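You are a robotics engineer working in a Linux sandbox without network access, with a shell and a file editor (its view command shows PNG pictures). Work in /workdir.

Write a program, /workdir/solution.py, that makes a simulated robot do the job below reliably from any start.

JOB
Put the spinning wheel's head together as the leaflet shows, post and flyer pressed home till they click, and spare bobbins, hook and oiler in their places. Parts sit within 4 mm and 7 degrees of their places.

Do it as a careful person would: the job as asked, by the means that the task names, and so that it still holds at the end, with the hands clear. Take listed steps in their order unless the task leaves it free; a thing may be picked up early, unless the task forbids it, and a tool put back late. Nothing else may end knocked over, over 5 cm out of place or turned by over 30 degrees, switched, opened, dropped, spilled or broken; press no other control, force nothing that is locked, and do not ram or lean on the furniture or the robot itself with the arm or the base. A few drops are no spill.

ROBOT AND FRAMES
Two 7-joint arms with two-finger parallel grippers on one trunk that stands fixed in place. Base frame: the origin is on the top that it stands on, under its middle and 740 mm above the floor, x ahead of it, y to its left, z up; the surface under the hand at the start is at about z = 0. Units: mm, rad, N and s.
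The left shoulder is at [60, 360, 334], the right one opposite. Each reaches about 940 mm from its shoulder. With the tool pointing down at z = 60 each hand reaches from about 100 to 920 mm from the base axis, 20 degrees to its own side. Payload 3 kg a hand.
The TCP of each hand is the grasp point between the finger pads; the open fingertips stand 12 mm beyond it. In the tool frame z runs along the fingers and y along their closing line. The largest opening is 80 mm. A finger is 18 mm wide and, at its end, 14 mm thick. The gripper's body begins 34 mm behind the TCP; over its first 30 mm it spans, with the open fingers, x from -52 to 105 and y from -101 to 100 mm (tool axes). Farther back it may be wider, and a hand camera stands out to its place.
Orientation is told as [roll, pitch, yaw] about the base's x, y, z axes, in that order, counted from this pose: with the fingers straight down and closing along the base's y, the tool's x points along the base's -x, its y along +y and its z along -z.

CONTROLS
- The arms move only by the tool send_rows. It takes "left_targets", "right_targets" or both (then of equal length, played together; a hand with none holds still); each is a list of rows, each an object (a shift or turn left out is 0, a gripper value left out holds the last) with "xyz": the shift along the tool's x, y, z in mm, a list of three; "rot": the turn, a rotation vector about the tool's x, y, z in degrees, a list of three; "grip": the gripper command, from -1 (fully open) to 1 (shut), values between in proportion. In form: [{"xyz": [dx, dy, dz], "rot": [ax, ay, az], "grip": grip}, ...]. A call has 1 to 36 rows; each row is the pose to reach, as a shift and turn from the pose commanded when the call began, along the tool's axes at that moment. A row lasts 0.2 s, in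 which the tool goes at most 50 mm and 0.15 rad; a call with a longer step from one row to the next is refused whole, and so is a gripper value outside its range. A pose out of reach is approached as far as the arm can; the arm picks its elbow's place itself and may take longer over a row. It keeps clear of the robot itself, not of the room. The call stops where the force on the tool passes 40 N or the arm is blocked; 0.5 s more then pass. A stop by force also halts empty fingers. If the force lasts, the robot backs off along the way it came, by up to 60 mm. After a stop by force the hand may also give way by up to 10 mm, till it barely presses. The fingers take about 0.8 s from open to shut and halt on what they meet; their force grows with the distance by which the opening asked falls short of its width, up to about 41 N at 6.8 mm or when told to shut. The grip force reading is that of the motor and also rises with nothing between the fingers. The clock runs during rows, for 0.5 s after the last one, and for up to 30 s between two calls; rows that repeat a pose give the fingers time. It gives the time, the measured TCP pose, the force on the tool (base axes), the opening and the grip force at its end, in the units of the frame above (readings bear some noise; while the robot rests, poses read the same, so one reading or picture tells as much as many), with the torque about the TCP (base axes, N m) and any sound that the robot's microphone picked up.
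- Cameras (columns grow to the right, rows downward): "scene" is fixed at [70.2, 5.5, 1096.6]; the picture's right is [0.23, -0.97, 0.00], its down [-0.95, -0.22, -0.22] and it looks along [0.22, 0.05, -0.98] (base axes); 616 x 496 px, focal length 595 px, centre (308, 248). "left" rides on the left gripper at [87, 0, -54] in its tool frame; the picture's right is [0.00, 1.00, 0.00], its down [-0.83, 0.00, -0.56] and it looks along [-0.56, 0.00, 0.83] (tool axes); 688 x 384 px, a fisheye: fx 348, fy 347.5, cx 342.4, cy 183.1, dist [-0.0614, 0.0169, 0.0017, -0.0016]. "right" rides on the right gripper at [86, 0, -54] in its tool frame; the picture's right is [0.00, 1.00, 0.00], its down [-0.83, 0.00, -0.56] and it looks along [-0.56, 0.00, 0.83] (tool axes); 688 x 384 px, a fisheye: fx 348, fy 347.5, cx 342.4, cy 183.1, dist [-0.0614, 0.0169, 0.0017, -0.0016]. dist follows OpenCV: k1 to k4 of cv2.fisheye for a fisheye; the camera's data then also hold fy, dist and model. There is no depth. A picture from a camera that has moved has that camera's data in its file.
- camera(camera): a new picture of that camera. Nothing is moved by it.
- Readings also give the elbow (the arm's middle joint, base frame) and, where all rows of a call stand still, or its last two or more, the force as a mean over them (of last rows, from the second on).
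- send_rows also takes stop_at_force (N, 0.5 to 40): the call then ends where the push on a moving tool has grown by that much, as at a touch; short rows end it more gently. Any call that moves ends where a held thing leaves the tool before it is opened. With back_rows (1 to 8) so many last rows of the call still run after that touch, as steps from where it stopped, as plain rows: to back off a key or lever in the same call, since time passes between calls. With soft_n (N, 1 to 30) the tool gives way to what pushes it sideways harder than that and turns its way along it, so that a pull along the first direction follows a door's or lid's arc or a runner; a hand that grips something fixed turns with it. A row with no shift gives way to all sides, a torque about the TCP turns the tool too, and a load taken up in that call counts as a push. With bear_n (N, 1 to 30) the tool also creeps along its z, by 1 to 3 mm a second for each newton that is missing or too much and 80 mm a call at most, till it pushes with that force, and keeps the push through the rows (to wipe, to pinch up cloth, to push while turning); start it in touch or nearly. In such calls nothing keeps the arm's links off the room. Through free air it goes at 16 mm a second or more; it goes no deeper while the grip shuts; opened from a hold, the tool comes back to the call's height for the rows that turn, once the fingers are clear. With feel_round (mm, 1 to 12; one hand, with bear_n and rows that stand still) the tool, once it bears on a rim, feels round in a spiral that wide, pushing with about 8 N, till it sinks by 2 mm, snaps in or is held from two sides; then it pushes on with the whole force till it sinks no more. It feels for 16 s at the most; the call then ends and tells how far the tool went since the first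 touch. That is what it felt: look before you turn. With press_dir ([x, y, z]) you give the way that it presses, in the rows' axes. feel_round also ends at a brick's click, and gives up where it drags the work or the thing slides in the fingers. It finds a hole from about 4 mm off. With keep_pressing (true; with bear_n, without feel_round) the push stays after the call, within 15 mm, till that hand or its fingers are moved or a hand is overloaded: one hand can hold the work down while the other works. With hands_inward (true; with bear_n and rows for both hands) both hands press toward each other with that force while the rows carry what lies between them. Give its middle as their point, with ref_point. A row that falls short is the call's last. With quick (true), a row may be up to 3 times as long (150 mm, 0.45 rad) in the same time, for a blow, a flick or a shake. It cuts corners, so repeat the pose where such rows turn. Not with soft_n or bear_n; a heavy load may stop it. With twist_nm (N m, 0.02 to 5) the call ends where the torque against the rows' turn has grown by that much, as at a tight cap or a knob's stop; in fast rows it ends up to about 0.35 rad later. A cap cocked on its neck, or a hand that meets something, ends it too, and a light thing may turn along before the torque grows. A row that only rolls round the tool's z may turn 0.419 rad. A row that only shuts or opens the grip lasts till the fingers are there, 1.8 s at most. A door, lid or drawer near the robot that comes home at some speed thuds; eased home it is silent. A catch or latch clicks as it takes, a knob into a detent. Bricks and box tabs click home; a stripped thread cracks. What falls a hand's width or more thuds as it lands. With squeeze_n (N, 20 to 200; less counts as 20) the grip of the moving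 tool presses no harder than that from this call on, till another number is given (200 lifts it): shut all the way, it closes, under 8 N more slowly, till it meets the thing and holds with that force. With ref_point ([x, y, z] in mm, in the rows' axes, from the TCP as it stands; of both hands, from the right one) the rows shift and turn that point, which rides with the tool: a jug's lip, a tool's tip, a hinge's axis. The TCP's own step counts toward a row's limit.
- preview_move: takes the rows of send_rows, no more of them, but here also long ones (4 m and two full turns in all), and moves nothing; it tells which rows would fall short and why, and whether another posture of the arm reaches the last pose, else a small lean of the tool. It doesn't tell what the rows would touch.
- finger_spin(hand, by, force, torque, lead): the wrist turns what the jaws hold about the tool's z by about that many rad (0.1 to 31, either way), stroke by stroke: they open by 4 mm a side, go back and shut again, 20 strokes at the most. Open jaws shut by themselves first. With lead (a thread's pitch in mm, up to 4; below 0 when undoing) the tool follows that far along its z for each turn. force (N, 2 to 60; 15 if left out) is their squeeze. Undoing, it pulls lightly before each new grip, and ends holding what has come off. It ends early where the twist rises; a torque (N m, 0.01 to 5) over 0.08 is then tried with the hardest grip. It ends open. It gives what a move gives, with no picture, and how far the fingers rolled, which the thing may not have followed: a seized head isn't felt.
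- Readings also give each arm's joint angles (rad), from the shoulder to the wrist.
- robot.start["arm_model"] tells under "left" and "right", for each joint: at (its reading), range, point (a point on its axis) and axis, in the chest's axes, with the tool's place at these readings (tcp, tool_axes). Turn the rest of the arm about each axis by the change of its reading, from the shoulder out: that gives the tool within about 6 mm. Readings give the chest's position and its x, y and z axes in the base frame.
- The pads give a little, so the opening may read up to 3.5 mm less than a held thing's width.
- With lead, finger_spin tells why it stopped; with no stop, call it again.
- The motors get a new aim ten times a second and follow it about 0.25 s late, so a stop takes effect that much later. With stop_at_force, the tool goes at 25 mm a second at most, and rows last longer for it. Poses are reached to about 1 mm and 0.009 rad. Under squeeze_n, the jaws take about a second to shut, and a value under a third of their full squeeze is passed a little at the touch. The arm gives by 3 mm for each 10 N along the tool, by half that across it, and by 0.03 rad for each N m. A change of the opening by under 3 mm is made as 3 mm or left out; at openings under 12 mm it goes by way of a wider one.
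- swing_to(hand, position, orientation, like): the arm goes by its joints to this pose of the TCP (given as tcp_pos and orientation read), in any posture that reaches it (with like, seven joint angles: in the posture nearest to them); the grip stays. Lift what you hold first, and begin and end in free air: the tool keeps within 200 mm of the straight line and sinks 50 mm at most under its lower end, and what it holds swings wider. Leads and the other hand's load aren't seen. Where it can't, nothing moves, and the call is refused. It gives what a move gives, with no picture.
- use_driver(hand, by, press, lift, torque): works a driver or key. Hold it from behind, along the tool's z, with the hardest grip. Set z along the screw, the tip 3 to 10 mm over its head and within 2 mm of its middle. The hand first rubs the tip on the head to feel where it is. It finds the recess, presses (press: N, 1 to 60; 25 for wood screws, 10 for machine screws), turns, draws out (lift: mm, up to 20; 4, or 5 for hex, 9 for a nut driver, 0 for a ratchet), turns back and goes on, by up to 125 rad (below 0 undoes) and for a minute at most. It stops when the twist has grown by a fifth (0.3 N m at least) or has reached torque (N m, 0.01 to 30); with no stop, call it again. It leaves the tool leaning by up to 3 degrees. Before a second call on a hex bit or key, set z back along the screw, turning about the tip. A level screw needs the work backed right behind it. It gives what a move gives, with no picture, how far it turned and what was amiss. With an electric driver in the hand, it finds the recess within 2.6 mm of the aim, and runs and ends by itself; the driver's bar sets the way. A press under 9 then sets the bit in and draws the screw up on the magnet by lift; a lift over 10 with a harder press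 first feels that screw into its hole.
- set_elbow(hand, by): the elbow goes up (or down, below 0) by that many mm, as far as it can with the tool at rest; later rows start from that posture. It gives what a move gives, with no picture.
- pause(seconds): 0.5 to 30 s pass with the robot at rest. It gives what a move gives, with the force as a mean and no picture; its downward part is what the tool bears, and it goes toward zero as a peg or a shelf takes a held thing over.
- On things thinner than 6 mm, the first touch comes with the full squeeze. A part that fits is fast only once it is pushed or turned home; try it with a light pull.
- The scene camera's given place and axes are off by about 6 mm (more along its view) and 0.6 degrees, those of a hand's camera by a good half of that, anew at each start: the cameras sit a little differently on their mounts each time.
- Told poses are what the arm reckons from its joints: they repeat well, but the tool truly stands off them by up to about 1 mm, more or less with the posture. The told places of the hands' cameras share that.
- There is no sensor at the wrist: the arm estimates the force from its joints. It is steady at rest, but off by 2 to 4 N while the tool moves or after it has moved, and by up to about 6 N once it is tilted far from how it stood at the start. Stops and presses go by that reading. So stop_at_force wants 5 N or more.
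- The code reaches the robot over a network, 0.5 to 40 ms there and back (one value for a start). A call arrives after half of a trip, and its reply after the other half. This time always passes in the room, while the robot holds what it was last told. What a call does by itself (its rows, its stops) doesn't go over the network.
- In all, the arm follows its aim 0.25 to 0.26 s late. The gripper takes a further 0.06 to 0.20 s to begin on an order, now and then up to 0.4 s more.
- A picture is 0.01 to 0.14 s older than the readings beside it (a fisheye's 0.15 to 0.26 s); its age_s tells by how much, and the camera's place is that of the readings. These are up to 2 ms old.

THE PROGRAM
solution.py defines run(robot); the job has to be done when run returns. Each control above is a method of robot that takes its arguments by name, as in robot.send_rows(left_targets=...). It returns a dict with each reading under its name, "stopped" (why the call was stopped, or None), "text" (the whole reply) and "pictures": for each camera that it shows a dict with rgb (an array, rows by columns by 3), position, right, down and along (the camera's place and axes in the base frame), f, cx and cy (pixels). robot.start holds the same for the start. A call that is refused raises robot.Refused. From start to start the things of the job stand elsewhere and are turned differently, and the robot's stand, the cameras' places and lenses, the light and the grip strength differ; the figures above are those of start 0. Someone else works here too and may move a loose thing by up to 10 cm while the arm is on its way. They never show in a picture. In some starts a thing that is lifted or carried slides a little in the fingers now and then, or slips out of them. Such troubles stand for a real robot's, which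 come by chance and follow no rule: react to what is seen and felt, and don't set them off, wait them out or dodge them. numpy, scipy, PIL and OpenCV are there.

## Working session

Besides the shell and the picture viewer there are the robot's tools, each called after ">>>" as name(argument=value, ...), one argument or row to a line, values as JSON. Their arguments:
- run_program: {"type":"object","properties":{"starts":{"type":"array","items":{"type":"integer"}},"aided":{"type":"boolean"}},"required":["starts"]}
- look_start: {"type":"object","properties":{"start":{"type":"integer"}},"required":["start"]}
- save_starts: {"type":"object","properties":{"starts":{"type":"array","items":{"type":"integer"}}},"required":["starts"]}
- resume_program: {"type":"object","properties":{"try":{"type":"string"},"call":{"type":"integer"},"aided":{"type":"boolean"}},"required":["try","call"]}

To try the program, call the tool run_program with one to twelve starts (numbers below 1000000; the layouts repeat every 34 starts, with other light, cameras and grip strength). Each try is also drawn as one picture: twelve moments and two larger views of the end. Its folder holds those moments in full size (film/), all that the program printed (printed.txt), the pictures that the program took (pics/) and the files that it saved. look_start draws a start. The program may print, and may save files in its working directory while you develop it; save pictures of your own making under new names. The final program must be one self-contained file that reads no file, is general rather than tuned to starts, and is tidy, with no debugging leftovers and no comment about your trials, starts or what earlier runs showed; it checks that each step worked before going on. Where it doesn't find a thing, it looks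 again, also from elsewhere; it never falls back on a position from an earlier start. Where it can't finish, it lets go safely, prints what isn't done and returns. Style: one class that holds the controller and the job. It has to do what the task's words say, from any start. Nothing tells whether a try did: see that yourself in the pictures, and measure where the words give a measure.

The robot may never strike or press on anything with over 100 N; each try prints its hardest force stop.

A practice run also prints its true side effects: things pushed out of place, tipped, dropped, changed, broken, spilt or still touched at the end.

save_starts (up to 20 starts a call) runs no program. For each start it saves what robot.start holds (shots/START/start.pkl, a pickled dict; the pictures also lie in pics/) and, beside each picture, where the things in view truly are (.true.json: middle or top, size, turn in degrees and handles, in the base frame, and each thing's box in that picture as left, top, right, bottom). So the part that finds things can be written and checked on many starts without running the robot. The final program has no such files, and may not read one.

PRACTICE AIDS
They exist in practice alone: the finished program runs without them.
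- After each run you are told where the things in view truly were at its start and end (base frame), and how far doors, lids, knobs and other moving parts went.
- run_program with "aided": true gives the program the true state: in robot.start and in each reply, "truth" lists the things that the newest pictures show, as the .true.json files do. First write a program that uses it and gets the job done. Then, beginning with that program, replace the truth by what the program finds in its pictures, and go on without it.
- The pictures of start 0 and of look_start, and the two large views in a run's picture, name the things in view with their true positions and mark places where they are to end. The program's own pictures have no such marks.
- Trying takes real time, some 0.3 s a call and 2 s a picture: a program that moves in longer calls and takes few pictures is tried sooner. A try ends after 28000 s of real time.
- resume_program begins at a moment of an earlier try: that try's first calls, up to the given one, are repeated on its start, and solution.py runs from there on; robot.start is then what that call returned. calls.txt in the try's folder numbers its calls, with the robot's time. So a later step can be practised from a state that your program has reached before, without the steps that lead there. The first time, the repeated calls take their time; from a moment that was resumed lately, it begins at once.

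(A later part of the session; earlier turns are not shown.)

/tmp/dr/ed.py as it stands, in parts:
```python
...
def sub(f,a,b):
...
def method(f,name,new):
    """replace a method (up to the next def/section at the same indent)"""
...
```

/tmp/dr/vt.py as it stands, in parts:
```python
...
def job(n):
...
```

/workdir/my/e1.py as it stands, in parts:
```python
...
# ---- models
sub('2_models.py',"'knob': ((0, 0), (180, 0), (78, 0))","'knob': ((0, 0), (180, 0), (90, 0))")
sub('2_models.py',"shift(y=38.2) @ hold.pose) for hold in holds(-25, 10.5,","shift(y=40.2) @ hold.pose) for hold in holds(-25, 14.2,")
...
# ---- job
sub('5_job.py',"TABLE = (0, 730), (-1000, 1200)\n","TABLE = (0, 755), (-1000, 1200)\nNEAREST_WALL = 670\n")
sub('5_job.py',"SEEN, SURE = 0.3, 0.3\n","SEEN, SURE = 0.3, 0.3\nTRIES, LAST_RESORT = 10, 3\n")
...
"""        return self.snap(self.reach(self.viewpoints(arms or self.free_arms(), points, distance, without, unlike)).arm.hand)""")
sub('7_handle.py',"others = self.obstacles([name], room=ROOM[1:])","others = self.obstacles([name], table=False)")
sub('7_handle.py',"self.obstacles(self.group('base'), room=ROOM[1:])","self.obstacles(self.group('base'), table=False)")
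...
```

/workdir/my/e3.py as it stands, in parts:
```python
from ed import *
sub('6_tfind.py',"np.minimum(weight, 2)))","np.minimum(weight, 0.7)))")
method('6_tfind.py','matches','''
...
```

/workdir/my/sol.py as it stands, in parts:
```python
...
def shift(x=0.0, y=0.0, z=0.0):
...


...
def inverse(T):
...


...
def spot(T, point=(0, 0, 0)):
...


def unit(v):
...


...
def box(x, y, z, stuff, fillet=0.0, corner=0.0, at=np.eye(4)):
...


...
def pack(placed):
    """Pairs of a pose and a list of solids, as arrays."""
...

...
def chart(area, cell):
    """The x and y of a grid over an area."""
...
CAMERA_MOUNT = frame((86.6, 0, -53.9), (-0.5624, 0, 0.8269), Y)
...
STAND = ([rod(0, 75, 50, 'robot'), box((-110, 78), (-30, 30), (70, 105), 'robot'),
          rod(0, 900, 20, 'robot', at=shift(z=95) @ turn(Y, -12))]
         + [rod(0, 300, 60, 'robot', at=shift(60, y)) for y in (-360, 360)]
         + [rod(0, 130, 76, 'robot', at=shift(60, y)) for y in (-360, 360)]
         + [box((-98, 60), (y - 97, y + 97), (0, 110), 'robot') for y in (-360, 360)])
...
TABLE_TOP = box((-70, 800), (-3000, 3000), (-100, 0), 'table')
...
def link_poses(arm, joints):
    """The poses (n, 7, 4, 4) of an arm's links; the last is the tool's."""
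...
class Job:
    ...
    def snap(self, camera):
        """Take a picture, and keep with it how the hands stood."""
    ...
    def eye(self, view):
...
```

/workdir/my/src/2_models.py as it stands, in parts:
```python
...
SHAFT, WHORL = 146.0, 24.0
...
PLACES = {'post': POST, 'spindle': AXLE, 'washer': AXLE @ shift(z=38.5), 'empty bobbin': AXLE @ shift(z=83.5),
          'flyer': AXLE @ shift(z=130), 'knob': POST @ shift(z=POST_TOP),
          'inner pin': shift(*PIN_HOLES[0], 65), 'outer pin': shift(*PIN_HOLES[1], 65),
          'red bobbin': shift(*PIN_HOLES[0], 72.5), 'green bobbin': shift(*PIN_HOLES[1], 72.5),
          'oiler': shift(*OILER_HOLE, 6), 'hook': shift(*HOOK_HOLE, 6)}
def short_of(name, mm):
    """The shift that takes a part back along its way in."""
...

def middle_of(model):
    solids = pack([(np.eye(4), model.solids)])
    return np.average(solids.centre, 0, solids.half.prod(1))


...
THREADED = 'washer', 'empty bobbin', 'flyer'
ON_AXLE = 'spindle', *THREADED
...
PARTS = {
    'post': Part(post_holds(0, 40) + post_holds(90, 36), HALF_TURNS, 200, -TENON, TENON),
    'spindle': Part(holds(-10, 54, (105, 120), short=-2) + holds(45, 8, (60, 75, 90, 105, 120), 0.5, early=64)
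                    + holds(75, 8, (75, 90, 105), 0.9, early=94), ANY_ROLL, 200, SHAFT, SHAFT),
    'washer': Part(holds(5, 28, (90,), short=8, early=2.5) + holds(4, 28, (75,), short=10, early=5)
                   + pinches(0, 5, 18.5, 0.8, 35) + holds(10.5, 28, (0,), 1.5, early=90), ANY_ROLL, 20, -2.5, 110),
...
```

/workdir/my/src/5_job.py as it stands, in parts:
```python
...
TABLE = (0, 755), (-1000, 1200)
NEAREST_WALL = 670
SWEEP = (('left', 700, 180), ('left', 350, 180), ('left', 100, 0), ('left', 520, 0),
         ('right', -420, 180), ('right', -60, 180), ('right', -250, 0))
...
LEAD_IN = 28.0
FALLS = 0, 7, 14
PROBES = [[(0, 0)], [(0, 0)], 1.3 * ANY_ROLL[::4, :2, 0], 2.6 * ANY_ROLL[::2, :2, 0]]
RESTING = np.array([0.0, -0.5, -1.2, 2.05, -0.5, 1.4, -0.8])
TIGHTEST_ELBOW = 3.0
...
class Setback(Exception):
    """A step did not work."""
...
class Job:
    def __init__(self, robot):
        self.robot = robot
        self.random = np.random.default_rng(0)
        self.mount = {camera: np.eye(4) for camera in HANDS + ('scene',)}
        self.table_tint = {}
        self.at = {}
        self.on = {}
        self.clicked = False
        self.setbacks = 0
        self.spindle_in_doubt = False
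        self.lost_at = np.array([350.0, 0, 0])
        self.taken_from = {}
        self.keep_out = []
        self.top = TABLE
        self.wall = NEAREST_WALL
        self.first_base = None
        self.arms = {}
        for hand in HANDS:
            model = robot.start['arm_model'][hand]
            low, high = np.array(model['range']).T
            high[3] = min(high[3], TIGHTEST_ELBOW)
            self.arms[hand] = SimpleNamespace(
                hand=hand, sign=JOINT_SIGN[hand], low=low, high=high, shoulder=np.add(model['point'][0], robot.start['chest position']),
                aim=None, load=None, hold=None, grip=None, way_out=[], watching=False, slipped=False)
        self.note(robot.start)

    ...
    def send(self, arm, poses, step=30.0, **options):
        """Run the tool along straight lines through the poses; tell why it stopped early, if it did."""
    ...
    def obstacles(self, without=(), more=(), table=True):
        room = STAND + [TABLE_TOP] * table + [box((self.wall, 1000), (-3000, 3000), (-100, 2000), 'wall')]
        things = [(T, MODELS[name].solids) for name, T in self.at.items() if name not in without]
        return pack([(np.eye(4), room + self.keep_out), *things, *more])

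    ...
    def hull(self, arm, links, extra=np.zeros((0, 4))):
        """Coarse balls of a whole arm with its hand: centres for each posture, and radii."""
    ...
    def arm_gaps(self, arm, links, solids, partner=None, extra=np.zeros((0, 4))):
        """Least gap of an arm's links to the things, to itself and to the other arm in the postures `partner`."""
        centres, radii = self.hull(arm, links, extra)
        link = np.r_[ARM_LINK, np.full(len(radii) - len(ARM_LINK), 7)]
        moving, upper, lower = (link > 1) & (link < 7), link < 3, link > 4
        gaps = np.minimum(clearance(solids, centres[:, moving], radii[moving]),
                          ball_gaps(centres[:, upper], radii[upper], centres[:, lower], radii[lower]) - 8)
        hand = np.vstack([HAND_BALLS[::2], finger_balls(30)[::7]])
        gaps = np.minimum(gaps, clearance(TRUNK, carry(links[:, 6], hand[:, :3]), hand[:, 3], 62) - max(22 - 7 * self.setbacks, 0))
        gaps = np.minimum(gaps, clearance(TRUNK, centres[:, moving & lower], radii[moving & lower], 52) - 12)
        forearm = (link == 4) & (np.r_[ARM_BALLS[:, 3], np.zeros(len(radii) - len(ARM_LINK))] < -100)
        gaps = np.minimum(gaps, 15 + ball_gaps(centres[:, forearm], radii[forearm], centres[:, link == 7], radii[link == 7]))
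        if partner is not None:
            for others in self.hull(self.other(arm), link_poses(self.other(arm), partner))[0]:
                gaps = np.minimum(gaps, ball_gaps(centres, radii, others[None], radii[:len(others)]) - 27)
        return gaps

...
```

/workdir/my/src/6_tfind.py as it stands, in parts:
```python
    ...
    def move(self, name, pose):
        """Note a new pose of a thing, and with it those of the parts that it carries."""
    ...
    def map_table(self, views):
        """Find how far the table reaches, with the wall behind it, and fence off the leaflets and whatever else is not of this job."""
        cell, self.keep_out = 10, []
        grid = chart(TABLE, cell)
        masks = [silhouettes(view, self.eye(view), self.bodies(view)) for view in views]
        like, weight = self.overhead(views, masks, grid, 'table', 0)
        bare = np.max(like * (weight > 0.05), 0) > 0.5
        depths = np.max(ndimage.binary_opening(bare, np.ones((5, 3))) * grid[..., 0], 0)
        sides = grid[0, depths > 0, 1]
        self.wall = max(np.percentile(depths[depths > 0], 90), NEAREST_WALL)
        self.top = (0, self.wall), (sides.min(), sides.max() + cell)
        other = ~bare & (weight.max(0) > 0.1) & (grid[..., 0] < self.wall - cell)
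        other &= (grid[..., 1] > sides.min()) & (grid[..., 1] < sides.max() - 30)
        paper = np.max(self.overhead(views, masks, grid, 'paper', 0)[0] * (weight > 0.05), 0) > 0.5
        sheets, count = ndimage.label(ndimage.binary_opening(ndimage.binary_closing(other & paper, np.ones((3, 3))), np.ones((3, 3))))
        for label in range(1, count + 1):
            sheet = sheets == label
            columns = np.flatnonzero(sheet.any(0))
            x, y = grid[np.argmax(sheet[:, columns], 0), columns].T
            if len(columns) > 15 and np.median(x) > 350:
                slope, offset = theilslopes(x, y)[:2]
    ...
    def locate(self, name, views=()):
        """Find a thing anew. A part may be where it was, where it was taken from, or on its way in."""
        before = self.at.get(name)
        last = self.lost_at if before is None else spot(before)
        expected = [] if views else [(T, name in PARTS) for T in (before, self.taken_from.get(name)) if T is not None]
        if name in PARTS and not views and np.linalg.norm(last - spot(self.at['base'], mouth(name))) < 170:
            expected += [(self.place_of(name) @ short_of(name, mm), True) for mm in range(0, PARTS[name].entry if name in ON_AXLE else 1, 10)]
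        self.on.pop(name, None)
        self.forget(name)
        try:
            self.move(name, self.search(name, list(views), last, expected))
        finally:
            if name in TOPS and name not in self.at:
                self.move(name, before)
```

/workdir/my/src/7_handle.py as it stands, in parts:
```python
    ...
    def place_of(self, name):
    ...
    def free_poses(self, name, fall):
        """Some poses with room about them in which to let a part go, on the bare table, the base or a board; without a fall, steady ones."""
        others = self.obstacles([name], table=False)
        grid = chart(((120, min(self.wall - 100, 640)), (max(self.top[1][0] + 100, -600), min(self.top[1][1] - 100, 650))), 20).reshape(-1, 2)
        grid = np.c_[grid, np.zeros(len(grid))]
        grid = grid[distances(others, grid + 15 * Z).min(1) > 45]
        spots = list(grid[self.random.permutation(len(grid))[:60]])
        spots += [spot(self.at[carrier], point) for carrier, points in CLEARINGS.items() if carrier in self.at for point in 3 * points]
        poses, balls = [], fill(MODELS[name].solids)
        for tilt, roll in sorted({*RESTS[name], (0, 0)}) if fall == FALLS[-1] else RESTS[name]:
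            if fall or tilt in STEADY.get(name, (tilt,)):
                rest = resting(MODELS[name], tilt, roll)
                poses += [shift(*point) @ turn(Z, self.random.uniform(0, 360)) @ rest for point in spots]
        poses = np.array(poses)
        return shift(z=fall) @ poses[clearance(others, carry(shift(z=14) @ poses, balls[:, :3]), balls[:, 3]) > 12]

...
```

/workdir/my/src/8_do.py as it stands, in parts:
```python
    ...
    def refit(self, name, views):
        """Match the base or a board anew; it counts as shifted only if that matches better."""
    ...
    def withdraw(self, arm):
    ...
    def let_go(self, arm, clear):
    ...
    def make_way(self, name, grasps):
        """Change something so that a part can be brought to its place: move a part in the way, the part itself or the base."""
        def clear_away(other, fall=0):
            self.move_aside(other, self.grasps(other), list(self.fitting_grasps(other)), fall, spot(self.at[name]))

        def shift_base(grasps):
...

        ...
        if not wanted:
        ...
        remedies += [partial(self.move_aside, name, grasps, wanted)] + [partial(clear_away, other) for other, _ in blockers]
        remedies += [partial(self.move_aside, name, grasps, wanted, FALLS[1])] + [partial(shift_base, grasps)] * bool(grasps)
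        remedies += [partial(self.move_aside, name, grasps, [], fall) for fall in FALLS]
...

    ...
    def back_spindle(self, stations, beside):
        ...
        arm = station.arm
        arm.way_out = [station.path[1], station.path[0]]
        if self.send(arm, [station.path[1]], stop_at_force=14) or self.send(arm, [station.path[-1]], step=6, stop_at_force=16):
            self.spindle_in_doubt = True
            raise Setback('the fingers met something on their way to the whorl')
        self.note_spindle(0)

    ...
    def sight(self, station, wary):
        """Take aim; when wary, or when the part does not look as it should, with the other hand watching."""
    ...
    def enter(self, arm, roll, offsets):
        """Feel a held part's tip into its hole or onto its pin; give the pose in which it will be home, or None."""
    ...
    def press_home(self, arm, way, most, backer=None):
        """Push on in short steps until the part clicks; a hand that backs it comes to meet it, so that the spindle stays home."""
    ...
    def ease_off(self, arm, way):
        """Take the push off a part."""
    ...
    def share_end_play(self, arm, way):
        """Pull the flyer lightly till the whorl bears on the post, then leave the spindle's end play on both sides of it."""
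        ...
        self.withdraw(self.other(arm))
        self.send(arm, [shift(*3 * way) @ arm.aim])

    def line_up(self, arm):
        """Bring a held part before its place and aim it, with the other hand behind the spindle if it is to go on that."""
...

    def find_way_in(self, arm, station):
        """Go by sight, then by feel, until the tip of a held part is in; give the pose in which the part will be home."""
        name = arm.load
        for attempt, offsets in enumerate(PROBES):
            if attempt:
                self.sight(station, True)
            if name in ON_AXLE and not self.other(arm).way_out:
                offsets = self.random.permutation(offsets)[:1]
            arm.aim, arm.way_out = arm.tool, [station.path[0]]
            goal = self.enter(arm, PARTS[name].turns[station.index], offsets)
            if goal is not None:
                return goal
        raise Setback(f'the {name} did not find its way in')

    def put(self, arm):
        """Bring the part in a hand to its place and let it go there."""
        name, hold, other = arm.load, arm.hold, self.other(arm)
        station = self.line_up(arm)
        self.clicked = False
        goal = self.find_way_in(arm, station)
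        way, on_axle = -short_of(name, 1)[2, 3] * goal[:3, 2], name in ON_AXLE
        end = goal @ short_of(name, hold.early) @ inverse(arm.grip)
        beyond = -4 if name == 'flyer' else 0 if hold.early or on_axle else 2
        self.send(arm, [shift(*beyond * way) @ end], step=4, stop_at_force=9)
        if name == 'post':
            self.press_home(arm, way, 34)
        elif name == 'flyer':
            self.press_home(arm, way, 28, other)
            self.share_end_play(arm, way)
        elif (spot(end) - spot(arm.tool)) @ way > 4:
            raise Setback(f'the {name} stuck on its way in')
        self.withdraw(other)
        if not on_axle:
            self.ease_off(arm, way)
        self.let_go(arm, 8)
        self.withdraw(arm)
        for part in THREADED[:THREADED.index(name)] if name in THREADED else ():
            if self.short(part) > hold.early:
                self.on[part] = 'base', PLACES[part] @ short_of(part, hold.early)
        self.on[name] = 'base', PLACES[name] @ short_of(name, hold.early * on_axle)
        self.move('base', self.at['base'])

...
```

```bash
cd /workdir; grep -v -E "refit.*True|  fit |in_place|SEE_TO| PUT|took|REFUSED|refused| find " runs/033_start158/log.txt | cut -c1-200 | sed -e 's/the force on the tool changed.*F/F/' | sed -n 5,200p
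```

```text
  125 #41 v17  LOCATE oiler
  143 #47 v18   MAKE_WAY post
  143 #47 v18    DETOUR post
  143 #47 v18    TAKE post left hold 44 False (-9.0 0.0 90.0) (1.0 0.0 0.0) 40 None
  180 #60 v19    SET_DOWN left (312.6 -190.7 48.0)
  190 #64 v19     let go post F (-0.2 0.8 1.1) w 39.9 rel (17.6 46.0 17.4)
  192 #67 v20   TAKE post right hold 17 False (5.2 0.0 65.0) (-0.9 0.0 -0.5) 40 0.0
  225 #81 v21    OBSERVE
  241 #88 v23    aim post True W grip (0.4 -0.1 -0.1 -0.2 0.6 -0.2) sup 0.65 n 461 base 0 (-0.2 -1.2 0.1) sup 0.81 n 186 err(0.9 -1.5 -0.6) tilt 1 err(0.7 -0.6 0.1) tilt 0 dyaw 0.2
  249 #90 v23       ! stopped in row 5 (right hand): F (1.3 2.0 -0.2) (-2.1 1.2
  250 #91 v23    enter 1 False F (-1.7 1.4 -2.5)
  250 #93 v25    aim post True W grip (0.2 0.2 -0.4 0.0 -0.0 0.1) sup 0.61 n 469 base 0 (-0.3 0.9 -0.2) sup 0.76 n 145 err(1.1 -1.0 0.0) tilt 0 err(0.3 0.3 -0.1) tilt 0 dyaw 0.2
  256 #95 v25    enter 1 True F (-1.9 2.3 -1.5)
  258 #96 v25       ! stopped in row 6 (right hand): F (1.3 2.0 -0.1) (-2.6 0.6
  258 #96 v25    PRESS_HOME right (0.0 0.0 -1.0)
  262 #100 v25        ! None snap F (1.2 1.8 -0.1) (-3.0 -5.2 13.6)
  264 #102 v25    let go post F (-1.5 2.8 -6.0) w 39.8 rel (-0.1 -0.3 -0.4)
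  266 #105 v26   TAKE spindle right hold 11 False (0.0 0.0 45.0) (1.0 0.0 0.3) 8 64
  302 #122 v27    OBSERVE
  308 #127 v29    aim spindle True W grip (1.3 -0.1 1.2 -0.0 -4.0 -0.1) sup 0.54 n 1536 base 0 (-0.4 1.8 -0.3) sup 0.60 n 310 err(-0.5 -0.4 -0.5) tilt 86 err(1.0 -0.3 -0.0) tilt 0 dyaw 0.3
  320 #132 v31    enter 1 False F (1.2 -1.4 -2.1)
  320 #134 v33    aim spindle True W grip (0.1 0.0 0.0 0.0 -0.6 0.0) sup 0.58 n 1607 base 1 (-1.5 0.0 0.2) sup 0.53 n 326 err(-0.6 -0.6 -0.0) tilt 89 err(2.2 2.6 0.2) tilt 0 dyaw -2.4
  331 #138 v35    enter 1 True F (1.0 -3.7 -4.9)
  333 #139 v35       ! stopped in row 9 (right hand): F (0.5 0.7 1.5) (0.1 -1.4
  333 #139 v35   >>> Setback with the spindle: the spindle stuck on its way in.
  342 #144 v35    OBSERVE
  349 #149 v37    refit base False (-0.6 0.1 0.1) sup 0.13 n 842 (-1.9 1.8 0.6) sup 0.17 n 829 err(2.3 -17.0 -0.0) tilt 0 dyaw -0.8
  349 #149 v37    LOCATE base
  368 #157 v40    aim spindle None  grip (0.0 0.0 0.0 0.0 0.0 0.0) sup 0.65 n 1158 base 3 (-1.9 18.3 0.0) sup 0.71 n 2458 err(-0.9 0.1 -1.4) tilt 105 err(-0.5 0.7 0.0) tilt 0 dyaw -0.1
  368 #157 v40   >>> Setback with the spindle: the base had moved.
  368 #157 v40   LAY_ASIDE left
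  368 #157 v40   LAY_ASIDE right
  368 #157 v40    DETOUR spindle
  368 #157 v40    DETOUR spindle
  368 #157 v40    DETOUR spindle
  368 #157 v40    SET_DOWN right (555.1 202.5 33.8)
  411 #166 v40     let go spindle F (0.4 0.1 2.8) w 6.9 rel (97.9 -214.4 392.3)
  413 #169 v41   TAKE spindle right hold 11 False (0.0 0.0 45.0) (1.0 0.0 0.3) 8 64
  433 #178 v42    OBSERVE
  439 #183 v44    aim spindle True W grip (0.5 -0.1 -1.5 -0.0 -4.9 -0.1) sup 0.61 n 1495 base 0 (0.0 -0.5 0.3) sup 0.82 n 277 err(0.7 -1.4 0.4) tilt 86 err(-0.3 0.4 0.3) tilt 0 dyaw -0.2
  450 #187 v46    enter 1 True F (0.0 -2.6 -3.2)
  455 #188 v46    let go spindle F (0.6 -3.3 -5.4) w 6.6 rel (0.6 -0.0 -63.7)
  457 #191 v47   BACK_SPINDLE
  479 #200 v47    spindle out 0.0 err(-2.5 62.7 1.0) tilt 89
  481 #201 v47   TAKE washer left hold 2 False (9.7 0.0 6.6) (-1.0 0.0 -0.3) 28 5
  507 #215 v48    BACK_SPINDLE
  516 #219 v48     spindle out 0.0 err(-0.5 -0.3 1.0) tilt 89
  516 #221 v50    aim washer True  grip (-0.4 0.2 -0.3 -0.1 -0.0 -0.1) sup 0.78 n 319 base 0 (0.5 1.1 -0.1) sup 0.69 n 251 err(0.8 1.1 0.6) tilt 89 err(0.2 0.8 -0.0) tilt 0 dyaw -0.2
  523 #225 v52    enter 1 True F (-0.8 -1.1 0.6)
  530 #227 v52    let go washer F (-0.3 1.4 0.7) w 27.0 rel (-0.3 1.4 4.9)
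  533 #230 v53   TAKE empty bobbin left hold 10 False (0.0 0.0 39.0) (-0.9 0.0 -0.5) 52 0.0
  565 #246 v54    BACK_SPINDLE
  574 #250 v54     spindle out 0.0 err(0.7 1.2 1.1) tilt 90
  574 #252 v56    aim empty bobbin True  grip (-2.2 0.1 -1.1 -0.0 -0.0 -0.1) sup 0.59 n 227 base 0 (0.0 -1.5 0.0) sup 0.60 n 147 err(-0.0 1.6 1.0) tilt 92 err(-0.3 -0.3 0.1) tilt 0 dyaw -0.2
  582 #256 v58    enter 1 True F (0.3 0.0 1.4)
  588 #257 v58       ! stopped in row 26 (left hand): F (1.6 1.5 1.8) (-0.1 -3.
  589 #258 v58    let go empty bobbin F (1.6 0.8 2.0) w 50.2 rel (-0.3 0.6 1.5)
  592 #261 v59   MAKE_WAY flyer
  592 #261 v59    DETOUR red bobbin (394.0 -455.0 37.6)
  592 #261 v59    TAKE red bobbin right hold 3 False (1.5 0.0 41.6) (-0.5 0.0 -0.9) 52 0.0
  634 #269 v60    SET_DOWN right (520.0 220.0 42.5)
  655 #280 v60     let go red bobbin F (1.7 -2.9 3.0) w 50.9 rel (305.1 -265.6 -29.5)
  657 #283 v61   TAKE flyer right hold 4 False (-2.9 -0.8 31.5) (1.0 0.3 0.0) 16 0.0
  670 #290 v62   LOCATE bobbin board
  688 #298 v65   LOCATE flyer
  705 #304 v68   >>> Setback with the flyer: the flyer had moved.
  705 #304 v68   TAKE flyer right hold 4 False (-2.9 -0.8 31.5) (1.0 0.3 0.0) 16 0.0
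  737 #318 v69    OBSERVE
  748 #325 v71    aim flyer True W grip (-0.2 -0.3 -0.2 0.2 0.8 0.5) sup 0.48 n 2323 base 0 (1.1 -1.2 -0.1) sup 0.58 n 282 err(0.2 0.2 0.9) tilt 90 err(1.0 -0.1 -0.4) tilt 0 dyaw -0.2
  748 #325 v71    BACK_SPINDLE
  771 #331 v71     spindle out 0.0 err(0.8 -0.1 0.6) tilt 90
  771 #333 v73    aim flyer True  grip (0.0 0.0 -0.0 -0.0 -0.1 -0.1) sup 0.47 n 1888 base 0 (-0.3 -0.0 0.2) sup 0.50 n 223 err(0.1 0.2 0.9) tilt 90 err(0.5 -0.1 -0.1) tilt 0 dyaw -0.3
  778 #337 v75    enter 1 True F (-0.8 0.1 -0.6)
  780 #338 v75    PRESS_HOME right (0.0 -1.0 0.0) left
  792 #352 v75        ! None snap F (3.3 -18.5 -0.7) (-1.5 14.3 -3.0)
  797 #355 v75    let go flyer F (-0.3 -0.4 -1.7) w 14.7 rel (-0.4 -0.4 6.2)
  799 #358 v76   TAKE knob right hold 1 False (0.0 0.0 16.0) (-0.3 0.0 -1.0) 22 0.0
  843 #379 v78    aim knob True  grip (-0.2 -0.1 -0.4 0.1 -0.5 0.0) sup 0.51 n 389 base 0 (1.2 5.9 -0.1) sup 0.59 n 248 err(0.7 -0.6 0.0) tilt 0 err(-0.1 -1.1 -0.1) tilt 0 dyaw 0.2
  847 #381 v78    enter 1 True F (-1.1 0.2 0.5)
  849 #382 v78       ! stopped in row 5 (right hand): F (0.0 1.3 2.1) (0.2 -0.7
  849 #382 v78    let go knob F (0.2 -0.7 0.7) w 21.1 rel (1.1 -0.4 -0.3)
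  851 #385 v79   TAKE inner pin left hold 1 False (0.0 0.0 48.0) (-0.3 0.0 -1.0) 8 0.0
  878 #399 v81    aim inner pin True  grip (1.9 0.1 1.7 -0.5 1.2 -0.1) sup 0.69 n 429 base 0 (0.1 0.8 0.0) sup 0.70 n 210 err(2.4 0.7 -1.1) tilt 1 err(0.3 0.0 0.1) tilt 0 dyaw 0.3
  883 #401 v81    enter 1 True F (-0.7 0.0 2.8)
  885 #403 v81    let go inner pin F (-1.0 0.2 2.8) w 7.2 rel (-0.6 -0.2 -1.3)
  888 #406 v82   TAKE outer pin left hold 1 False (0.0 0.0 48.0) (-0.3 0.0 -1.0) 8 0.0
  906 #417 v84    aim outer pin True  grip (0.5 0.1 -0.1 0.2 0.1 0.0) sup 0.77 n 431 base 0 (-0.9 -0.8 -0.1) sup 0.72 n 162 err(0.0 1.4 -0.0) tilt 0 err(-1.2 0.1 -0.1) tilt 0 dyaw 0.4
  911 #419 v84    enter 1 True F (-0.3 2.1 0.2)
  912 #420 v84       ! stopped in row 6 (left hand): F (-0.5 0.4 2.1) (-0.4 0.
  912 #420 v84    let go outer pin F (-0.5 0.4 2.1) w 7.3 rel (-1.2 -0.6 0.2)
  915 #423 v85   TAKE red bobbin left hold 0 False (-0.0 0.0 42.0) (0.0 0.0 -1.0) 52 0.0
  930 #432 v86       ! stopped (left hand): the held thing left the tool; the commanded pose is now the measured one  F (0.8 2.1 1.3) (0.4 -0.1 0.6)
  930 #432 v86   >>> Setback with the red bobbin: the red bobbin slipped out of the fingers.
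  930 #432 v86   SHED left
  931 #433 v86   LOCATE red bobbin
  947 #437 v88   TAKE red bobbin left hold 0 False (-0.0 0.0 42.0) (0.0 0.0 -1.0) 52 0.0
  964 #446 v89    OBSERVE
  969 #450 v91    aim red bobbin True W grip (-0.4 0.2 -0.7 0.7 -0.0 -0.0) sup 0.72 n 1351 base 0 (0.1 0.2 0.0) sup 0.75 n 274 err(0.2 1.6 0.9) tilt 1 err(0.0 0.9 0.0) tilt 0 dyaw 0.3
  975 #452 v91    enter 1 True F (0.3 0.6 1.6)
  981 #454 v91    let go red bobbin F (-0.4 1.9 3.6) w 50.2 rel (-1.4 0.0 0.5)
  983 #457 v92   TAKE green bobbin right hold 1 False (0.8 0.0 41.9) (-0.3 0.0 -1.0) 52 0.0
 1010 #471 v94    aim green bobbin True  grip (0.8 -0.2 0.4 -0.3 0.1 -0.1) sup 0.65 n 855 base 0 (0.3 -1.5 -0.4) sup 0.60 n 39 err(1.0 -0.7 0.2) tilt 0 err(0.3 -1.1 -0.0) tilt 0 dyaw 0.3
 1015 #473 v94    enter 1 True F (-1.3 -0.3 1.1)
 1020 #474 v94       ! stopped in row 23 (right hand): F (0.0 1.6 1.3) (-0.5 0.3
 1020 #474 v94    let go green bobbin F (-0.5 0.3 1.6) w 50.7 rel (0.9 0.6 0.2)
 1022 #477 v95   TAKE oiler right hold 4 False (0.0 0.0 47.0) (0.5 0.0 -0.9) 24 4
 1047 #493 v97    aim oiler True  grip (0.5 -0.1 -0.4 0.3 -1.0 -0.2) sup 0.72 n 530 base 0 (0.2 0.2 -0.5) sup 0.55 n 293 err(0.1 -1.4 -0.1) tilt 1 err(0.4 -1.0 -0.4) tilt 0 dyaw 0.3
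 1051 #495 v97    enter 1 True F (1.1 -2.1 1.3)
 1053 #496 v97    let go oiler F (1.1 -2.3 0.8) w 23.2 rel (0.6 0.3 3.4)
 1055 #499 v98   TAKE hook left hold 19 False (0.0 0.0 85.0) (-0.3 0.0 -1.0) 1.6 0.0
 1084 #515 v100    aim hook True  grip (-1.2 0.5 0.1 0.4 -1.1 0.1) sup 0.65 n 370 base 0 (-0.4 2.3 0.4) sup 0.80 n 201 err(-0.0 0.8 9.5) tilt 0 err(-0.4 1.1 0.0) tilt 0 dyaw 0.4
 1089 #517 v100    enter 1 True F (0.3 1.9 0.9)
 1090 #518 v100       ! stopped in row 5 (left hand): F (-0.8 2.7 1.9) (-0.1 -
 1090 #518 v100   >>> Setback with the hook: the hook stuck on its way in.
 1092 #520 v100    OBSERVE
 1098 #524 v102    aim hook True W grip (-1.4 0.0 1.2 -0.0 0.7 -0.0) sup 0.70 n 537 base 0 (-0.1 -0.5 -0.1) sup 0.75 n 364 err(-0.3 0.1 8.3) tilt 0 err(-0.5 0.6 -0.0) tilt 0 dyaw 0.4
 1104 #526 v102    enter 1 True F (0.0 0.9 1.1)
 1105 #527 v102       ! stopped in row 4 (left hand): F (-0.4 1.8 1.3) (1.6 -4
 1105 #527 v102   >>> Setback with the hook: the hook stuck on its way in.
 1106 #528 v102   LAY_ASIDE left
 1106 #528 v102    DETOUR hook
 1106 #528 v102    SET_DOWN left (580.0 280.0 0.0)
 1131 #535 v102        ! stopped in row 5 (left hand): F (-0.9 0.3 2.0) (0.4 0
 1131 #535 v102     let go hook F (-0.9 0.3 2.0) w 0.8 rel (437.3 -334.4 2.7)
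 1133 #538 v103   LAY_ASIDE right
 1133 #538 v103   TAKE hook left hold 19 False (0.0 0.0 85.0) (-0.3 0.0 -1.0) 1.6 0.0
 1149 #547 v104    OBSERVE
 1154 #551 v106    aim hook None W grip (-5.1 0.3 8.5 0.2 2.2 0.0) sup 0.84 n 574 base 0 (0.0 0.1 -0.1) sup 0.78 n 349 err(0.3 0.9 0.2) tilt 2 err(-0.6 0.9 -0.1) tilt 0 dyaw 0.5
 1154 #551 v106   >>> Setback with the hook: the hook has shifted in the fingers.
 1162 #554 v106    OBSERVE
 1167 #558 v108    aim hook True W grip (-0.4 0.0 0.8 0.0 -0.2 0.0) sup 0.80 n 574 base 0 (0.0 0.0 0.1) sup 0.81 n 342 err(0.2 0.1 -0.3) tilt 0 err(-0.5 0.8 -0.1) tilt 0 dyaw 0.5
 1172 #560 v108    enter 1 True F (-0.1 1.4 2.2)
 1175 #562 v108    let go hook F (-0.6 0.6 2.1) w 0.8 rel (-1.0 0.8 0.3)
 1177 #565 v109  LAY_ASIDE left
 1177 #565 v109  LAY_ASIDE right
 1190 #571 v109  >>> The head is put together.
```

```bash
cd /workdir; grep -E -B4 -A2 ">>>" runs/033_start191/log.txt | cut -c1-330 ; grep -h ">>>" runs/033_start15[4]/log.txt runs/033_start145/log.txt; grep -c REFUSED runs/033*/log.txt;  grep -c "refused half" runs/033*/log.txt
```

```text
  569 #237 v48   took w 18.9 (-0.3 0.0 0.3 0.0 0.0 0.0)
  569 #237 v48   PUT left
  574 #240 v48    BACK_SPINDLE
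  591 #244 v48    BACK_SPINDLE
  591 #244 v48   >>> Setback with the empty bobbin: there is no clear way there.
  591 #244 v48   PUT left
  604 #247 v48    OBSERVE
--
  836 #375 v66   TAKE inner pin right hold 0 False (0.0 0.0 48.0) (0.0 0.0 -1.0) 8 0.0
  855 #380 v66   REFUSED left [-0.08, -1.164, 1.333, 2.098, 0.447, 1.733, 1.082] [-0.2, -1.103, 1.064, 1.632, 0.226, 1.841, 0.755] [-0.021, -0.475, -1.19, 2.051, -0.475, 1.388, -0.817] [ 50.  48.  61.  82.  99. 107. 120.] [20. 25. 22. 19. 16. 14. 13.]
  862 #382 v66     refused half
  863 #383 v66     refused half
  863 #384 v66   >>> Setback with the inner pin: the left arm cannot swing there.
  863 #384 v66   TAKE inner pin right hold 0 False (0.0 0.0 48.0) (0.0 0.0 -1.0) 8 0.0
  863 #385 v66   REFUSED left [-0.084, -0.956, 1.183, 1.759, 0.157, 1.777, 0.965] [-0.132, -1.045, 1.095, 1.716, 0.107, 1.766, 0.809] [-0.023, -0.476, -1.189, 2.053, -0.475, 1.388, -0.815] [105. 109. 113. 118. 122. 127. 132.] [9. 9. 9. 9. 9. 9. 9.]
  863 #386 v66     refused half
  871 #387 v66     refused half
  871 #388 v66   >>> Setback with the inner pin: the left arm cannot swing there.
  871 #388 v66   LAY_ASIDE left
  871 #388 v66   LAY_ASIDE right
--
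 1155 #540 v87   fit hook (0.1 -0.0 0.7 0.1 0.0 -0.0) sup 0.80 n 307 err(-0.5 0.3 -0.2) tilt 0
 1155 #540 v87   in_place hook True
 1155 #540 v87  LAY_ASIDE left
 1155 #540 v87  LAY_ASIDE right
 1172 #547 v87  >>> The head is put together.
  823 #423 v79  >>> The head is put together.
  788 #407 v69  >>> The head is put together.
runs/033_start145/log.txt:3
runs/033_start148/log.txt:2
runs/033_start149/log.txt:6
runs/033_start154/log.txt:1
runs/033_start158/log.txt:3
runs/033_start191/log.txt:14
runs/033_start145/log.txt:5
runs/033_start148/log.txt:0
runs/033_start149/log.txt:5
runs/033_start154/log.txt:2
runs/033_start158/log.txt:0
runs/033_start191/log.txt:14
```

```bash
cd /workdir; grep -E "^ +(5[6-9][0-9]|6[0-4][0-9]|8[0-9][0-9]|9[0-3][0-9]) " runs/033_start191/log.txt | grep -v -E "refit|  fit " | cut -c1-300; grep -n -i "refus" runs/033_start191/calls.txt | head
```

```text
  569 #237 v48   took w 18.9 (-0.3 0.0 0.3 0.0 0.0 0.0)
  569 #237 v48   PUT left
  574 #240 v48    BACK_SPINDLE
  591 #244 v48    BACK_SPINDLE
  591 #244 v48   >>> Setback with the empty bobbin: there is no clear way there.
  591 #244 v48   PUT left
  604 #247 v48    OBSERVE
  609 #251 v50    aim empty bobbin True W grip (-0.8 0.2 0.2 0.2 1.6 0.6) sup 0.62 n 458 base 0 (1.7 1.9 -0.0) sup 0.64 n 162 err(1.1 0.0 -1.0) tilt 90 err(1.4 0.9 0.1) tilt 0 dyaw -0.6
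  609 #251 v50    BACK_SPINDLE
  609 #252 v50     REFUSED right [0.145, -0.471, -0.08, 2.506, 0.536, 1.449, -1.026] [0.055, -1.069, 0.171, 2.025, 0.097, 1.55, -0.034] [0.583, 0.368, 0.269, 2.131, -0.328, 1.225, -2.176] [ 96. 120. 159. 208. 249. 257. 257.] [40. 40. 40. 40. 40. 40. 40.]
  628 #255 v50     REFUSED right [0.468, -1.025, 0.084, 2.025, -0.178, 1.559, 0.234] [-0.035, -1.668, 0.422, 1.544, -0.341, 1.651, 0.958] [0.583, 0.37, 0.269, 2.131, -0.328, 1.225, -2.176] [282. 276. 271. 266. 261. 256. 252.] [40. 40. 40. 40. 40. 40. 40.]
  629 #257 v50       refused half
  631 #258 v50       refused half
  638 #262 v50    BACK_SPINDLE
  802 #357 v63    aim knob True  grip (0.3 0.4 -0.2 -0.1 -0.9 -0.0) sup 0.51 n 396 base 0 (-1.8 -0.4 0.2) sup 0.55 n 281 err(-0.4 -0.3 0.6) tilt 0 err(-0.8 -0.7 0.1) tilt 0 dyaw -0.1
  806 #359 v63       ! stopped in row 6 (right hand): the force on the tool changed by as much as was asked; the commanded pose now lies on the row's line, as far along as t  F (-1.8 -0.6 -2.3) (0.1 0.2 -0.2)
  807 #360 v63    enter 1 False F (0.5 -0.2 -0.4)
  807 #360 v63    OBSERVE
  825 #368 v65    aim knob True W grip (0.2 -0.1 -0.0 0.1 0.3 0.0) sup 0.53 n 545 base 0 (0.4 -0.3 0.0) sup 0.60 n 460 err(-0.2 -0.1 0.2) tilt 1 err(-0.4 -0.9 0.1) tilt 0 dyaw -0.1
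  832 #370 v65    enter 1 True F (-0.4 0.3 -0.5)
  834 #372 v65    let go knob F (0.4 0.8 3.3) w 21.1 rel (-0.5 1.3 0.2)
  836 #375 v66   in_place knob True
  836 #375 v66  SEE_TO inner pin
  836 #375 v66   TAKE inner pin right hold 0 False (0.0 0.0 48.0) (0.0 0.0 -1.0) 8 0.0
  855 #380 v66   REFUSED left [-0.08, -1.164, 1.333, 2.098, 0.447, 1.733, 1.082] [-0.2, -1.103, 1.064, 1.632, 0.226, 1.841, 0.755] [-0.021, -0.475, -1.19, 2.051, -0.475, 1.388, -0.817] [ 50.  48.  61.  82.  99. 107. 120.] [20. 25. 22. 19. 16. 14. 13.]
  862 #382 v66     refused half
  863 #383 v66     refused half
  863 #384 v66   >>> Setback with the inner pin: the left arm cannot swing there.
  863 #384 v66   TAKE inner pin right hold 0 False (0.0 0.0 48.0) (0.0 0.0 -1.0) 8 0.0
  863 #385 v66   REFUSED left [-0.084, -0.956, 1.183, 1.759, 0.157, 1.777, 0.965] [-0.132, -1.045, 1.095, 1.716, 0.107, 1.766, 0.809] [-0.023, -0.476, -1.189, 2.053, -0.475, 1.388, -0.815] [105. 109. 113. 118. 122. 127. 132.] [9. 9. 9. 9. 9. 9. 9.]
  863 #386 v66     refused half
  871 #387 v66     refused half
  871 #388 v66   >>> Setback with the inner pin: the left arm cannot swing there.
  871 #388 v66   LAY_ASIDE left
  871 #388 v66   LAY_ASIDE right
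  871 #388 v66   TAKE inner pin right hold 0 False (0.0 0.0 48.0) (0.0 0.0 -1.0) 8 0.0
  911 #404 v67   took w 7.3 (-0.6 0.0 0.5 0.0 0.0 0.0)
  911 #404 v67   PUT right
  915 #406 v67    OBSERVE
  920 #410 v69    aim inner pin True W grip (1.3 0.2 -0.7 -0.0 -0.2 0.0) sup 0.72 n 662 base 0 (-0.5 0.9 -0.2) sup 0.84 n 364 err(-0.1 -0.5 0.4) tilt 0 err(-0.9 -0.3 -0.1) tilt 0 dyaw -0.2
  925 #412 v69    enter 1 True F (0.1 1.2 -0.4)
  928 #414 v69    let go inner pin F (-0.5 -0.1 2.9) w 7.3 rel (0.2 0.9 0.6)
  930 #417 v70   in_place inner pin True
  930 #417 v70  SEE_TO outer pin
  930 #417 v70   TAKE outer pin right hold 0 False (0.0 0.0 48.0) (0.0 0.0 -1.0) 8 0.0
```

```bash
cd /workdir/my; cp -r src src_033; cat > p1.py <<'Q'
from ed import *
sub('6_tfind.py',"for mm in range(0, PARTS[name].entry if name in ON_AXLE else 1, 10)]","for mm in np.arange(0, PARTS[name].entry if name in ON_AXLE else 1, 10)]")
sub('8_do.py',"self.send(arm, [shift(*3 * way) @ arm.aim])","self.send(arm, [shift(*2.2 * way) @ arm.aim])")
sub('2_models.py','''def middle_of(model):''','''def surroundings(wall, right, left):
    """The wall beyond the table, and the space behind the robot and off the table's ends, where furniture may stand unseen."""
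    return [box((wall, 1000), (-3000, 3000), (-100, 2000), 'other'), box((-1000, -130), (-3000, 3000), (-100, 300), 'other'),
            box((-1000, 130), (left + 20, 3000), (-100, 520), 'other'), box((-1000, 130), (-3000, right - 20), (-100, 520), 'other')]


def middle_of(model):''')
sub('5_job.py',"NEAREST_WALL = 670\n","NEAREST_WALL, NEAREST_END = 670, 440\nHAND_LIMITS = -100, 930\n")
sub('5_job.py',"        self.wall = NEAREST_WALL\n","        self.room = surroundings(NEAREST_WALL, -NEAREST_END, NEAREST_END)\n")
sub('5_job.py',"""        room = STAND + [TABLE_TOP] * table + [box((self.wall, 1000), (-3000, 3000), (-100, 2000), 'wall')]
""","")
sub('5_job.py',"pack([(np.eye(4), room + self.keep_out), *things, *more])","pack([(np.eye(4), STAND + [TABLE_TOP] * table + self.room + self.keep_out), *things, *more])")
sub('5_job.py',"""        forearm = (link == 4)""","""        rear, ceiling = HAND_LIMITS
        gaps = np.minimum(gaps, np.minimum(centres[:, link == 7, 0] - rear, ceiling - centres[:, link == 7, 2]).min(1))
        forearm = (link == 4)""")
sub('6_tfind.py',"""        self.wall = max(np.percentile(depths[depths > 0], 90), NEAREST_WALL)
        self.top = (0, self.wall), (sides.min(), sides.max() + cell)
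        other = ~bare & (weight.max(0) > 0.1) & (grid[..., 0] < self.wall - cell)""","""        wall = max(np.percentile(depths[depths > 0], 90), NEAREST_WALL)
        self.top = (0, wall), (sides.min(), sides.max() + cell)
        self.room = surroundings(wall, *self.top[1])
        other = ~bare & (weight.max(0) > 0.1) & (grid[..., 0] < wall - cell)""")
sub('7_handle.py',"""        grid = chart(((120, min(self.wall - 100, 640)), (max(self.top[1][0] + 100, -600), min(self.top[1][1] - 100, 650))), 20).reshape(-1, 2)
""","""        (_, wall), (right, left) = self.top
        grid = chart(((120, min(wall - 100, 640)), (max(right + 100, -600), min(left - 100, 650))), 20).reshape(-1, 2)
""")
sub('5_job.py',"FALLS = 0, 7, 14","FALLS = 0, 1, 7, 14")
sub('8_do.py',"remedies += [partial(self.move_aside, name, grasps, wanted, FALLS[1])] + [partial(shift_base, grasps)] * bool(grasps)",
 "remedies += [partial(self.move_aside, name, grasps, wanted, fall) for fall in FALLS[1:3]] + [partial(shift_base, grasps)] * bool(grasps)")
sub('8_do.py',"""        arm.way_out = [station.path[1], station.path[0]]
        if self.send(arm, [station.path[1]], stop_at_force=14) or self.send(arm, [station.path[-1]], step=6, stop_at_force=16):
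            self.spindle_in_doubt = True
            raise Setback('the fingers met something on their way to the whorl')
""","""        for leg, options in enumerate(({'stop_at_force': 14}, {'stop_at_force': 16, 'step': 6})):
            arm.way_out = list(station.path[leg::-1])
            if self.send(arm, [station.path[(1, -1)[leg]]], **options):
                self.spindle_in_doubt = True
                raise Setback('the fingers met something on their way to the whorl')
""")
sub('5_job.py',"RESTING = np.array([0.0,","NUDGES = 0, 0, 2.6, -2.6, 0, -4.5, 4.5, 1.5\nRESTING = np.array([0.0,")
method('8_do.py','find_way_in','''
    def find_way_in(self, arm, station):
        """Go by sight, then by feel, until the tip of a held part is in; give the pose in which the part will be home.

        Unless a hand backs it, the base slides at each miss, so there is one probe to a look: toward the camera or away.
        """
        name, roll = arm.load, PARTS[arm.load].turns[station.index]
        for attempt, offsets in enumerate(PROBES):
            if attempt:
                self.sight(station, True)
            if name in ON_AXLE and not self.other(arm).way_out:
                to_camera = unit(spot(inverse(arm.grip) @ CAMERA_MOUNT)[:2])
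                offsets = [NUDGES[(attempt + len(PROBES) * self.setbacks) % len(NUDGES)] * to_camera]
            arm.aim, arm.way_out = arm.tool, [station.path[0]]
            goal = self.enter(arm, roll, offsets)
            if goal is not None:
                return goal
        raise Setback(f'the {name} did not find its way in')

    def feed_spindle(self, arm, goal):
        """Push the spindle on in short stages, and stop if it binds and takes the base along; tell how far it stands out."""
        other, place = self.other(arm), self.place_of('spindle')
        for out in np.linspace(SHAFT - 8, arm.hold.early, int((SHAFT - arm.hold.early) / 9))[1:]:
            stopped = self.send(arm, [goal @ short_of('spindle', out) @ inverse(arm.grip)], step=4, stop_at_force=9)
            seen = self.refit('base', [self.snap(other.hand if other.watching else arm.hand)])
            if stopped or not seen or abs(spot(inverse(place) @ self.place_of('spindle'))[2]) > 4:
                break
        out = max(-spot(inverse(self.place_of('spindle')) @ arm.tool @ arm.grip)[2], 0)
        if out > SHAFT - 30:
            raise Setback('the spindle stuck on its way in')
        return out

    def push_in(self, arm, goal):
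        """Push a part that has entered as far as the fingers can take it; tell how far short of its place that is."""
        name, early = arm.load, arm.hold.early
        way, end = -goal[:3, 2], goal @ short_of(name, early) @ inverse(arm.grip)
        beyond = -4 if name == 'flyer' else 0 if early or name in THREADED else 2
        self.send(arm, [shift(*beyond * way) @ end], step=4, stop_at_force=9)
        if name == 'post':
            self.press_home(arm, way, 34)
        elif name == 'flyer':
            self.press_home(arm, way, 28, self.other(arm))
            self.share_end_play(arm, way)
        elif (spot(end) - spot(arm.tool)) @ way > (4 if name in THREADED else max(11 - early, 4)):
            raise Setback(f'the {name} stuck on its way in')
        if name in THREADED:
            return early
        self.ease_off(arm, way)
        return 0
''')
method('8_do.py','put','''
    def put(self, arm):
        """Bring the part in a hand to its place and let it go there."""
        name, station = arm.load, self.line_up(arm)
        self.clicked = False
        goal = self.find_way_in(arm, station)
        short = self.feed_spindle(arm, goal) if name == 'spindle' else self.push_in(arm, goal)
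        self.withdraw(self.other(arm))
        self.let_go(arm, 8)
        self.withdraw(arm)
        for part in THREADED[:THREADED.index(name)] if name in THREADED else ():
            if self.short(part) > short:
                self.on[part] = 'base', PLACES[part] @ short_of(part, short)
        self.on[name] = 'base', PLACES[name] @ short_of(name, short)
        self.move('base', self.at['base'])
''')
Q
python3 p1.py; ./build.sh; grep -n "\.wall\b" *.py src/* | grep -v -E "^(sol|final)" | cut -c1-160; cat > y4.py <<'Q'
from x4 import *
j=job(13)
arm=j.arms['left']
for d in (0,.3,-.3):
    q=RESTING+(d,0,0,0,0,0,0)
    L=link_poses(arm,q); c,r=j.hull(arm,L)
    print(d,spot(L[0,6]).round(),L[0,6,:3,2].round(2),spot(L[0,5]).round(),spot(L[0,3]).round(),j.arm_gaps(arm,L,j.obstacles()))
Q
python3 y4.py; cat f1.py | head -30
```

```text
dry.py:15:        w=F.world(s.n); s.at,s.keep_out,s.top=w.at,w.keep_out,w.top; s.wall=690 if s.n==13 else 730; s.on={p:(b,T) for b,seats in SEATS.items() for p,
e1.py:39:        self.wall = NEAREST_WALL
e1.py:69:        room = STAND + [TABLE_TOP] * table + [box((self.wall, 1000), (-3000, 3000), (-100, 2000), 'wall')]
e1.py:93:        self.wall = max(np.percentile(depths[depths > 0], 90), NEAREST_WALL)
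e1.py:94:        self.top = (0, self.wall), (sides.min(), sides.max() + cell)
e1.py:95:        other = ~bare & (weight.max(0) > 0.1) & (grid[..., 0] < self.wall - cell)
e1.py:112:sub('7_handle.py',"grid = chart(((120, 640), ","grid = chart(((120, min(self.wall - 100, 640)), ")
e1.py:286:sub('../log.py',"v.on=dict(s.on); v.keep_out=list(s.keep_out); return v","v.on=dict(s.on); v.keep_out=list(s.keep_out); v.top=s.top; v.wall=s.wall; v.
e1.py:294:sub('../dry.py',"s.at,s.keep_out,s.top=w.at,w.keep_out,w.top;","s.at,s.keep_out,s.top=w.at,w.keep_out,w.top; s.wall=690 if s.n==13 else 730;")
log.py:22:        n=len(s.robot.truths); v=super().snap(camera); v.truth=s.robot.truths[-1] if len(s.robot.truths)>n else []; v.on=dict(s.on); v.keep_out=list(s
p1.py:12:sub('5_job.py',"        self.wall = NEAREST_WALL\n","        self.room = surroundings(NEAREST_WALL, -NEAREST_END, NEAREST_END)\n")
p1.py:13:sub('5_job.py',"""        room = STAND + [TABLE_TOP] * table + [box((self.wall, 1000), (-3000, 3000), (-100, 2000), 'wall')]
p1.py:19:sub('6_tfind.py',"""        self.wall = max(np.percentile(depths[depths > 0], 90), NEAREST_WALL)
p1.py:20:        self.top = (0, self.wall), (sides.min(), sides.max() + cell)
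p1.py:21:        other = ~bare & (weight.max(0) > 0.1) & (grid[..., 0] < self.wall - cell)""","""        wall = max(np.percentile(depths[depths > 0], 90), NEARE
p1.py:25:sub('7_handle.py',"""        grid = chart(((120, min(self.wall - 100, 640)), (max(self.top[1][0] + 100, -600), min(self.top[1][1] - 100, 650))), 20).re
x1.py:25:    j,vs,T=r; print(run,int(run.split('start')[1])%34,'wall',j.wall,len(j.keep_out))
x4.py:8:    j.top=d.get('top',((0,740),(-900,1100))); j.wall=j.top[0][1]
x5.py:7:    groups.update({n:[(T,MODELS[n].solids)] for n,T in j.at.items()}); groups['wall']=[(np.eye(4),[box((j.wall,1000),(-3000,3000),(0,2000),'w')])]
x5.py:19:    j,vs=at_view('033_start149',[45]); print(j.wall)
0 [139. 852. 387.] [-0.06 -0.06 -1.  ] [105. 790. 600.] [-65. 437. 626.] [-34.04]
0.3 [281. 807. 387.] [-0.07 -0.04 -1.  ] [230. 757. 600.] [-37. 470. 626.] [10.91]
-0.3 [-10. 853. 387.] [-0.04 -0.07 -1.  ] [-24. 784. 600.] [-82. 396. 626.] [-45.67]
from devjob import *
from fake import Fake
def world(n):
    f=Fake(n); j=Job(f); f.job=j; leaf=[]; j.at=layout(n,leaf); j.keep_out=leaf
    if not leaf: j.keep_out=easel(shift(525,j.at['base'][1,3]+60),420)
    if n==8: j.at['knob']=shift(124,499,18)
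    b=j.at['bobbin board']; j.keep_out.append(slab(200,500,105,'other',at=shift(330,b[1,3]-190-250)))
    for a in j.arms.values(): f.put(a.hand,RESTING)
    j.note(f.r); return j
if __name__=='__main__':
  for n in map(int,sys.argv[1].split(',')):
    j=world(n); b=j.at['base']; t=time.time(); print('%2d (%d,%d,%d)'%(n,b[0,3],b[1,3],np.degrees(np.arctan2(b[1,0],b[0,0]))),end=' ')
    for name,part in PARTS.items():
        if name in j.at:
            out=''
            for arm in j.arms.values():
                pk=[next(j.pick_stations(arm,name,h),None) is not None for h in part.holds]
                pl=[h.early is not None and next(j.place_stations(arm,name,h,inverse(h.pose)),None) is not None for h in part.holds]
                both_=sum(a and b for a,b in zip(pk,pl))
                out+=arm.hand[0].upper() if both_ else ('x' if any(pk) and any(pl) else 'p' if any(pk) else 'q' if any(pl) else '-')
            print(name[:2]+name.split()[-1][0]*(' ' in name)+':'+out+('!' if out==out.lower() else ''),end=' ')
        j.at[name]=j.place_of(name)
    print('%.0fs'%(time.time()-t),flush=True)
```

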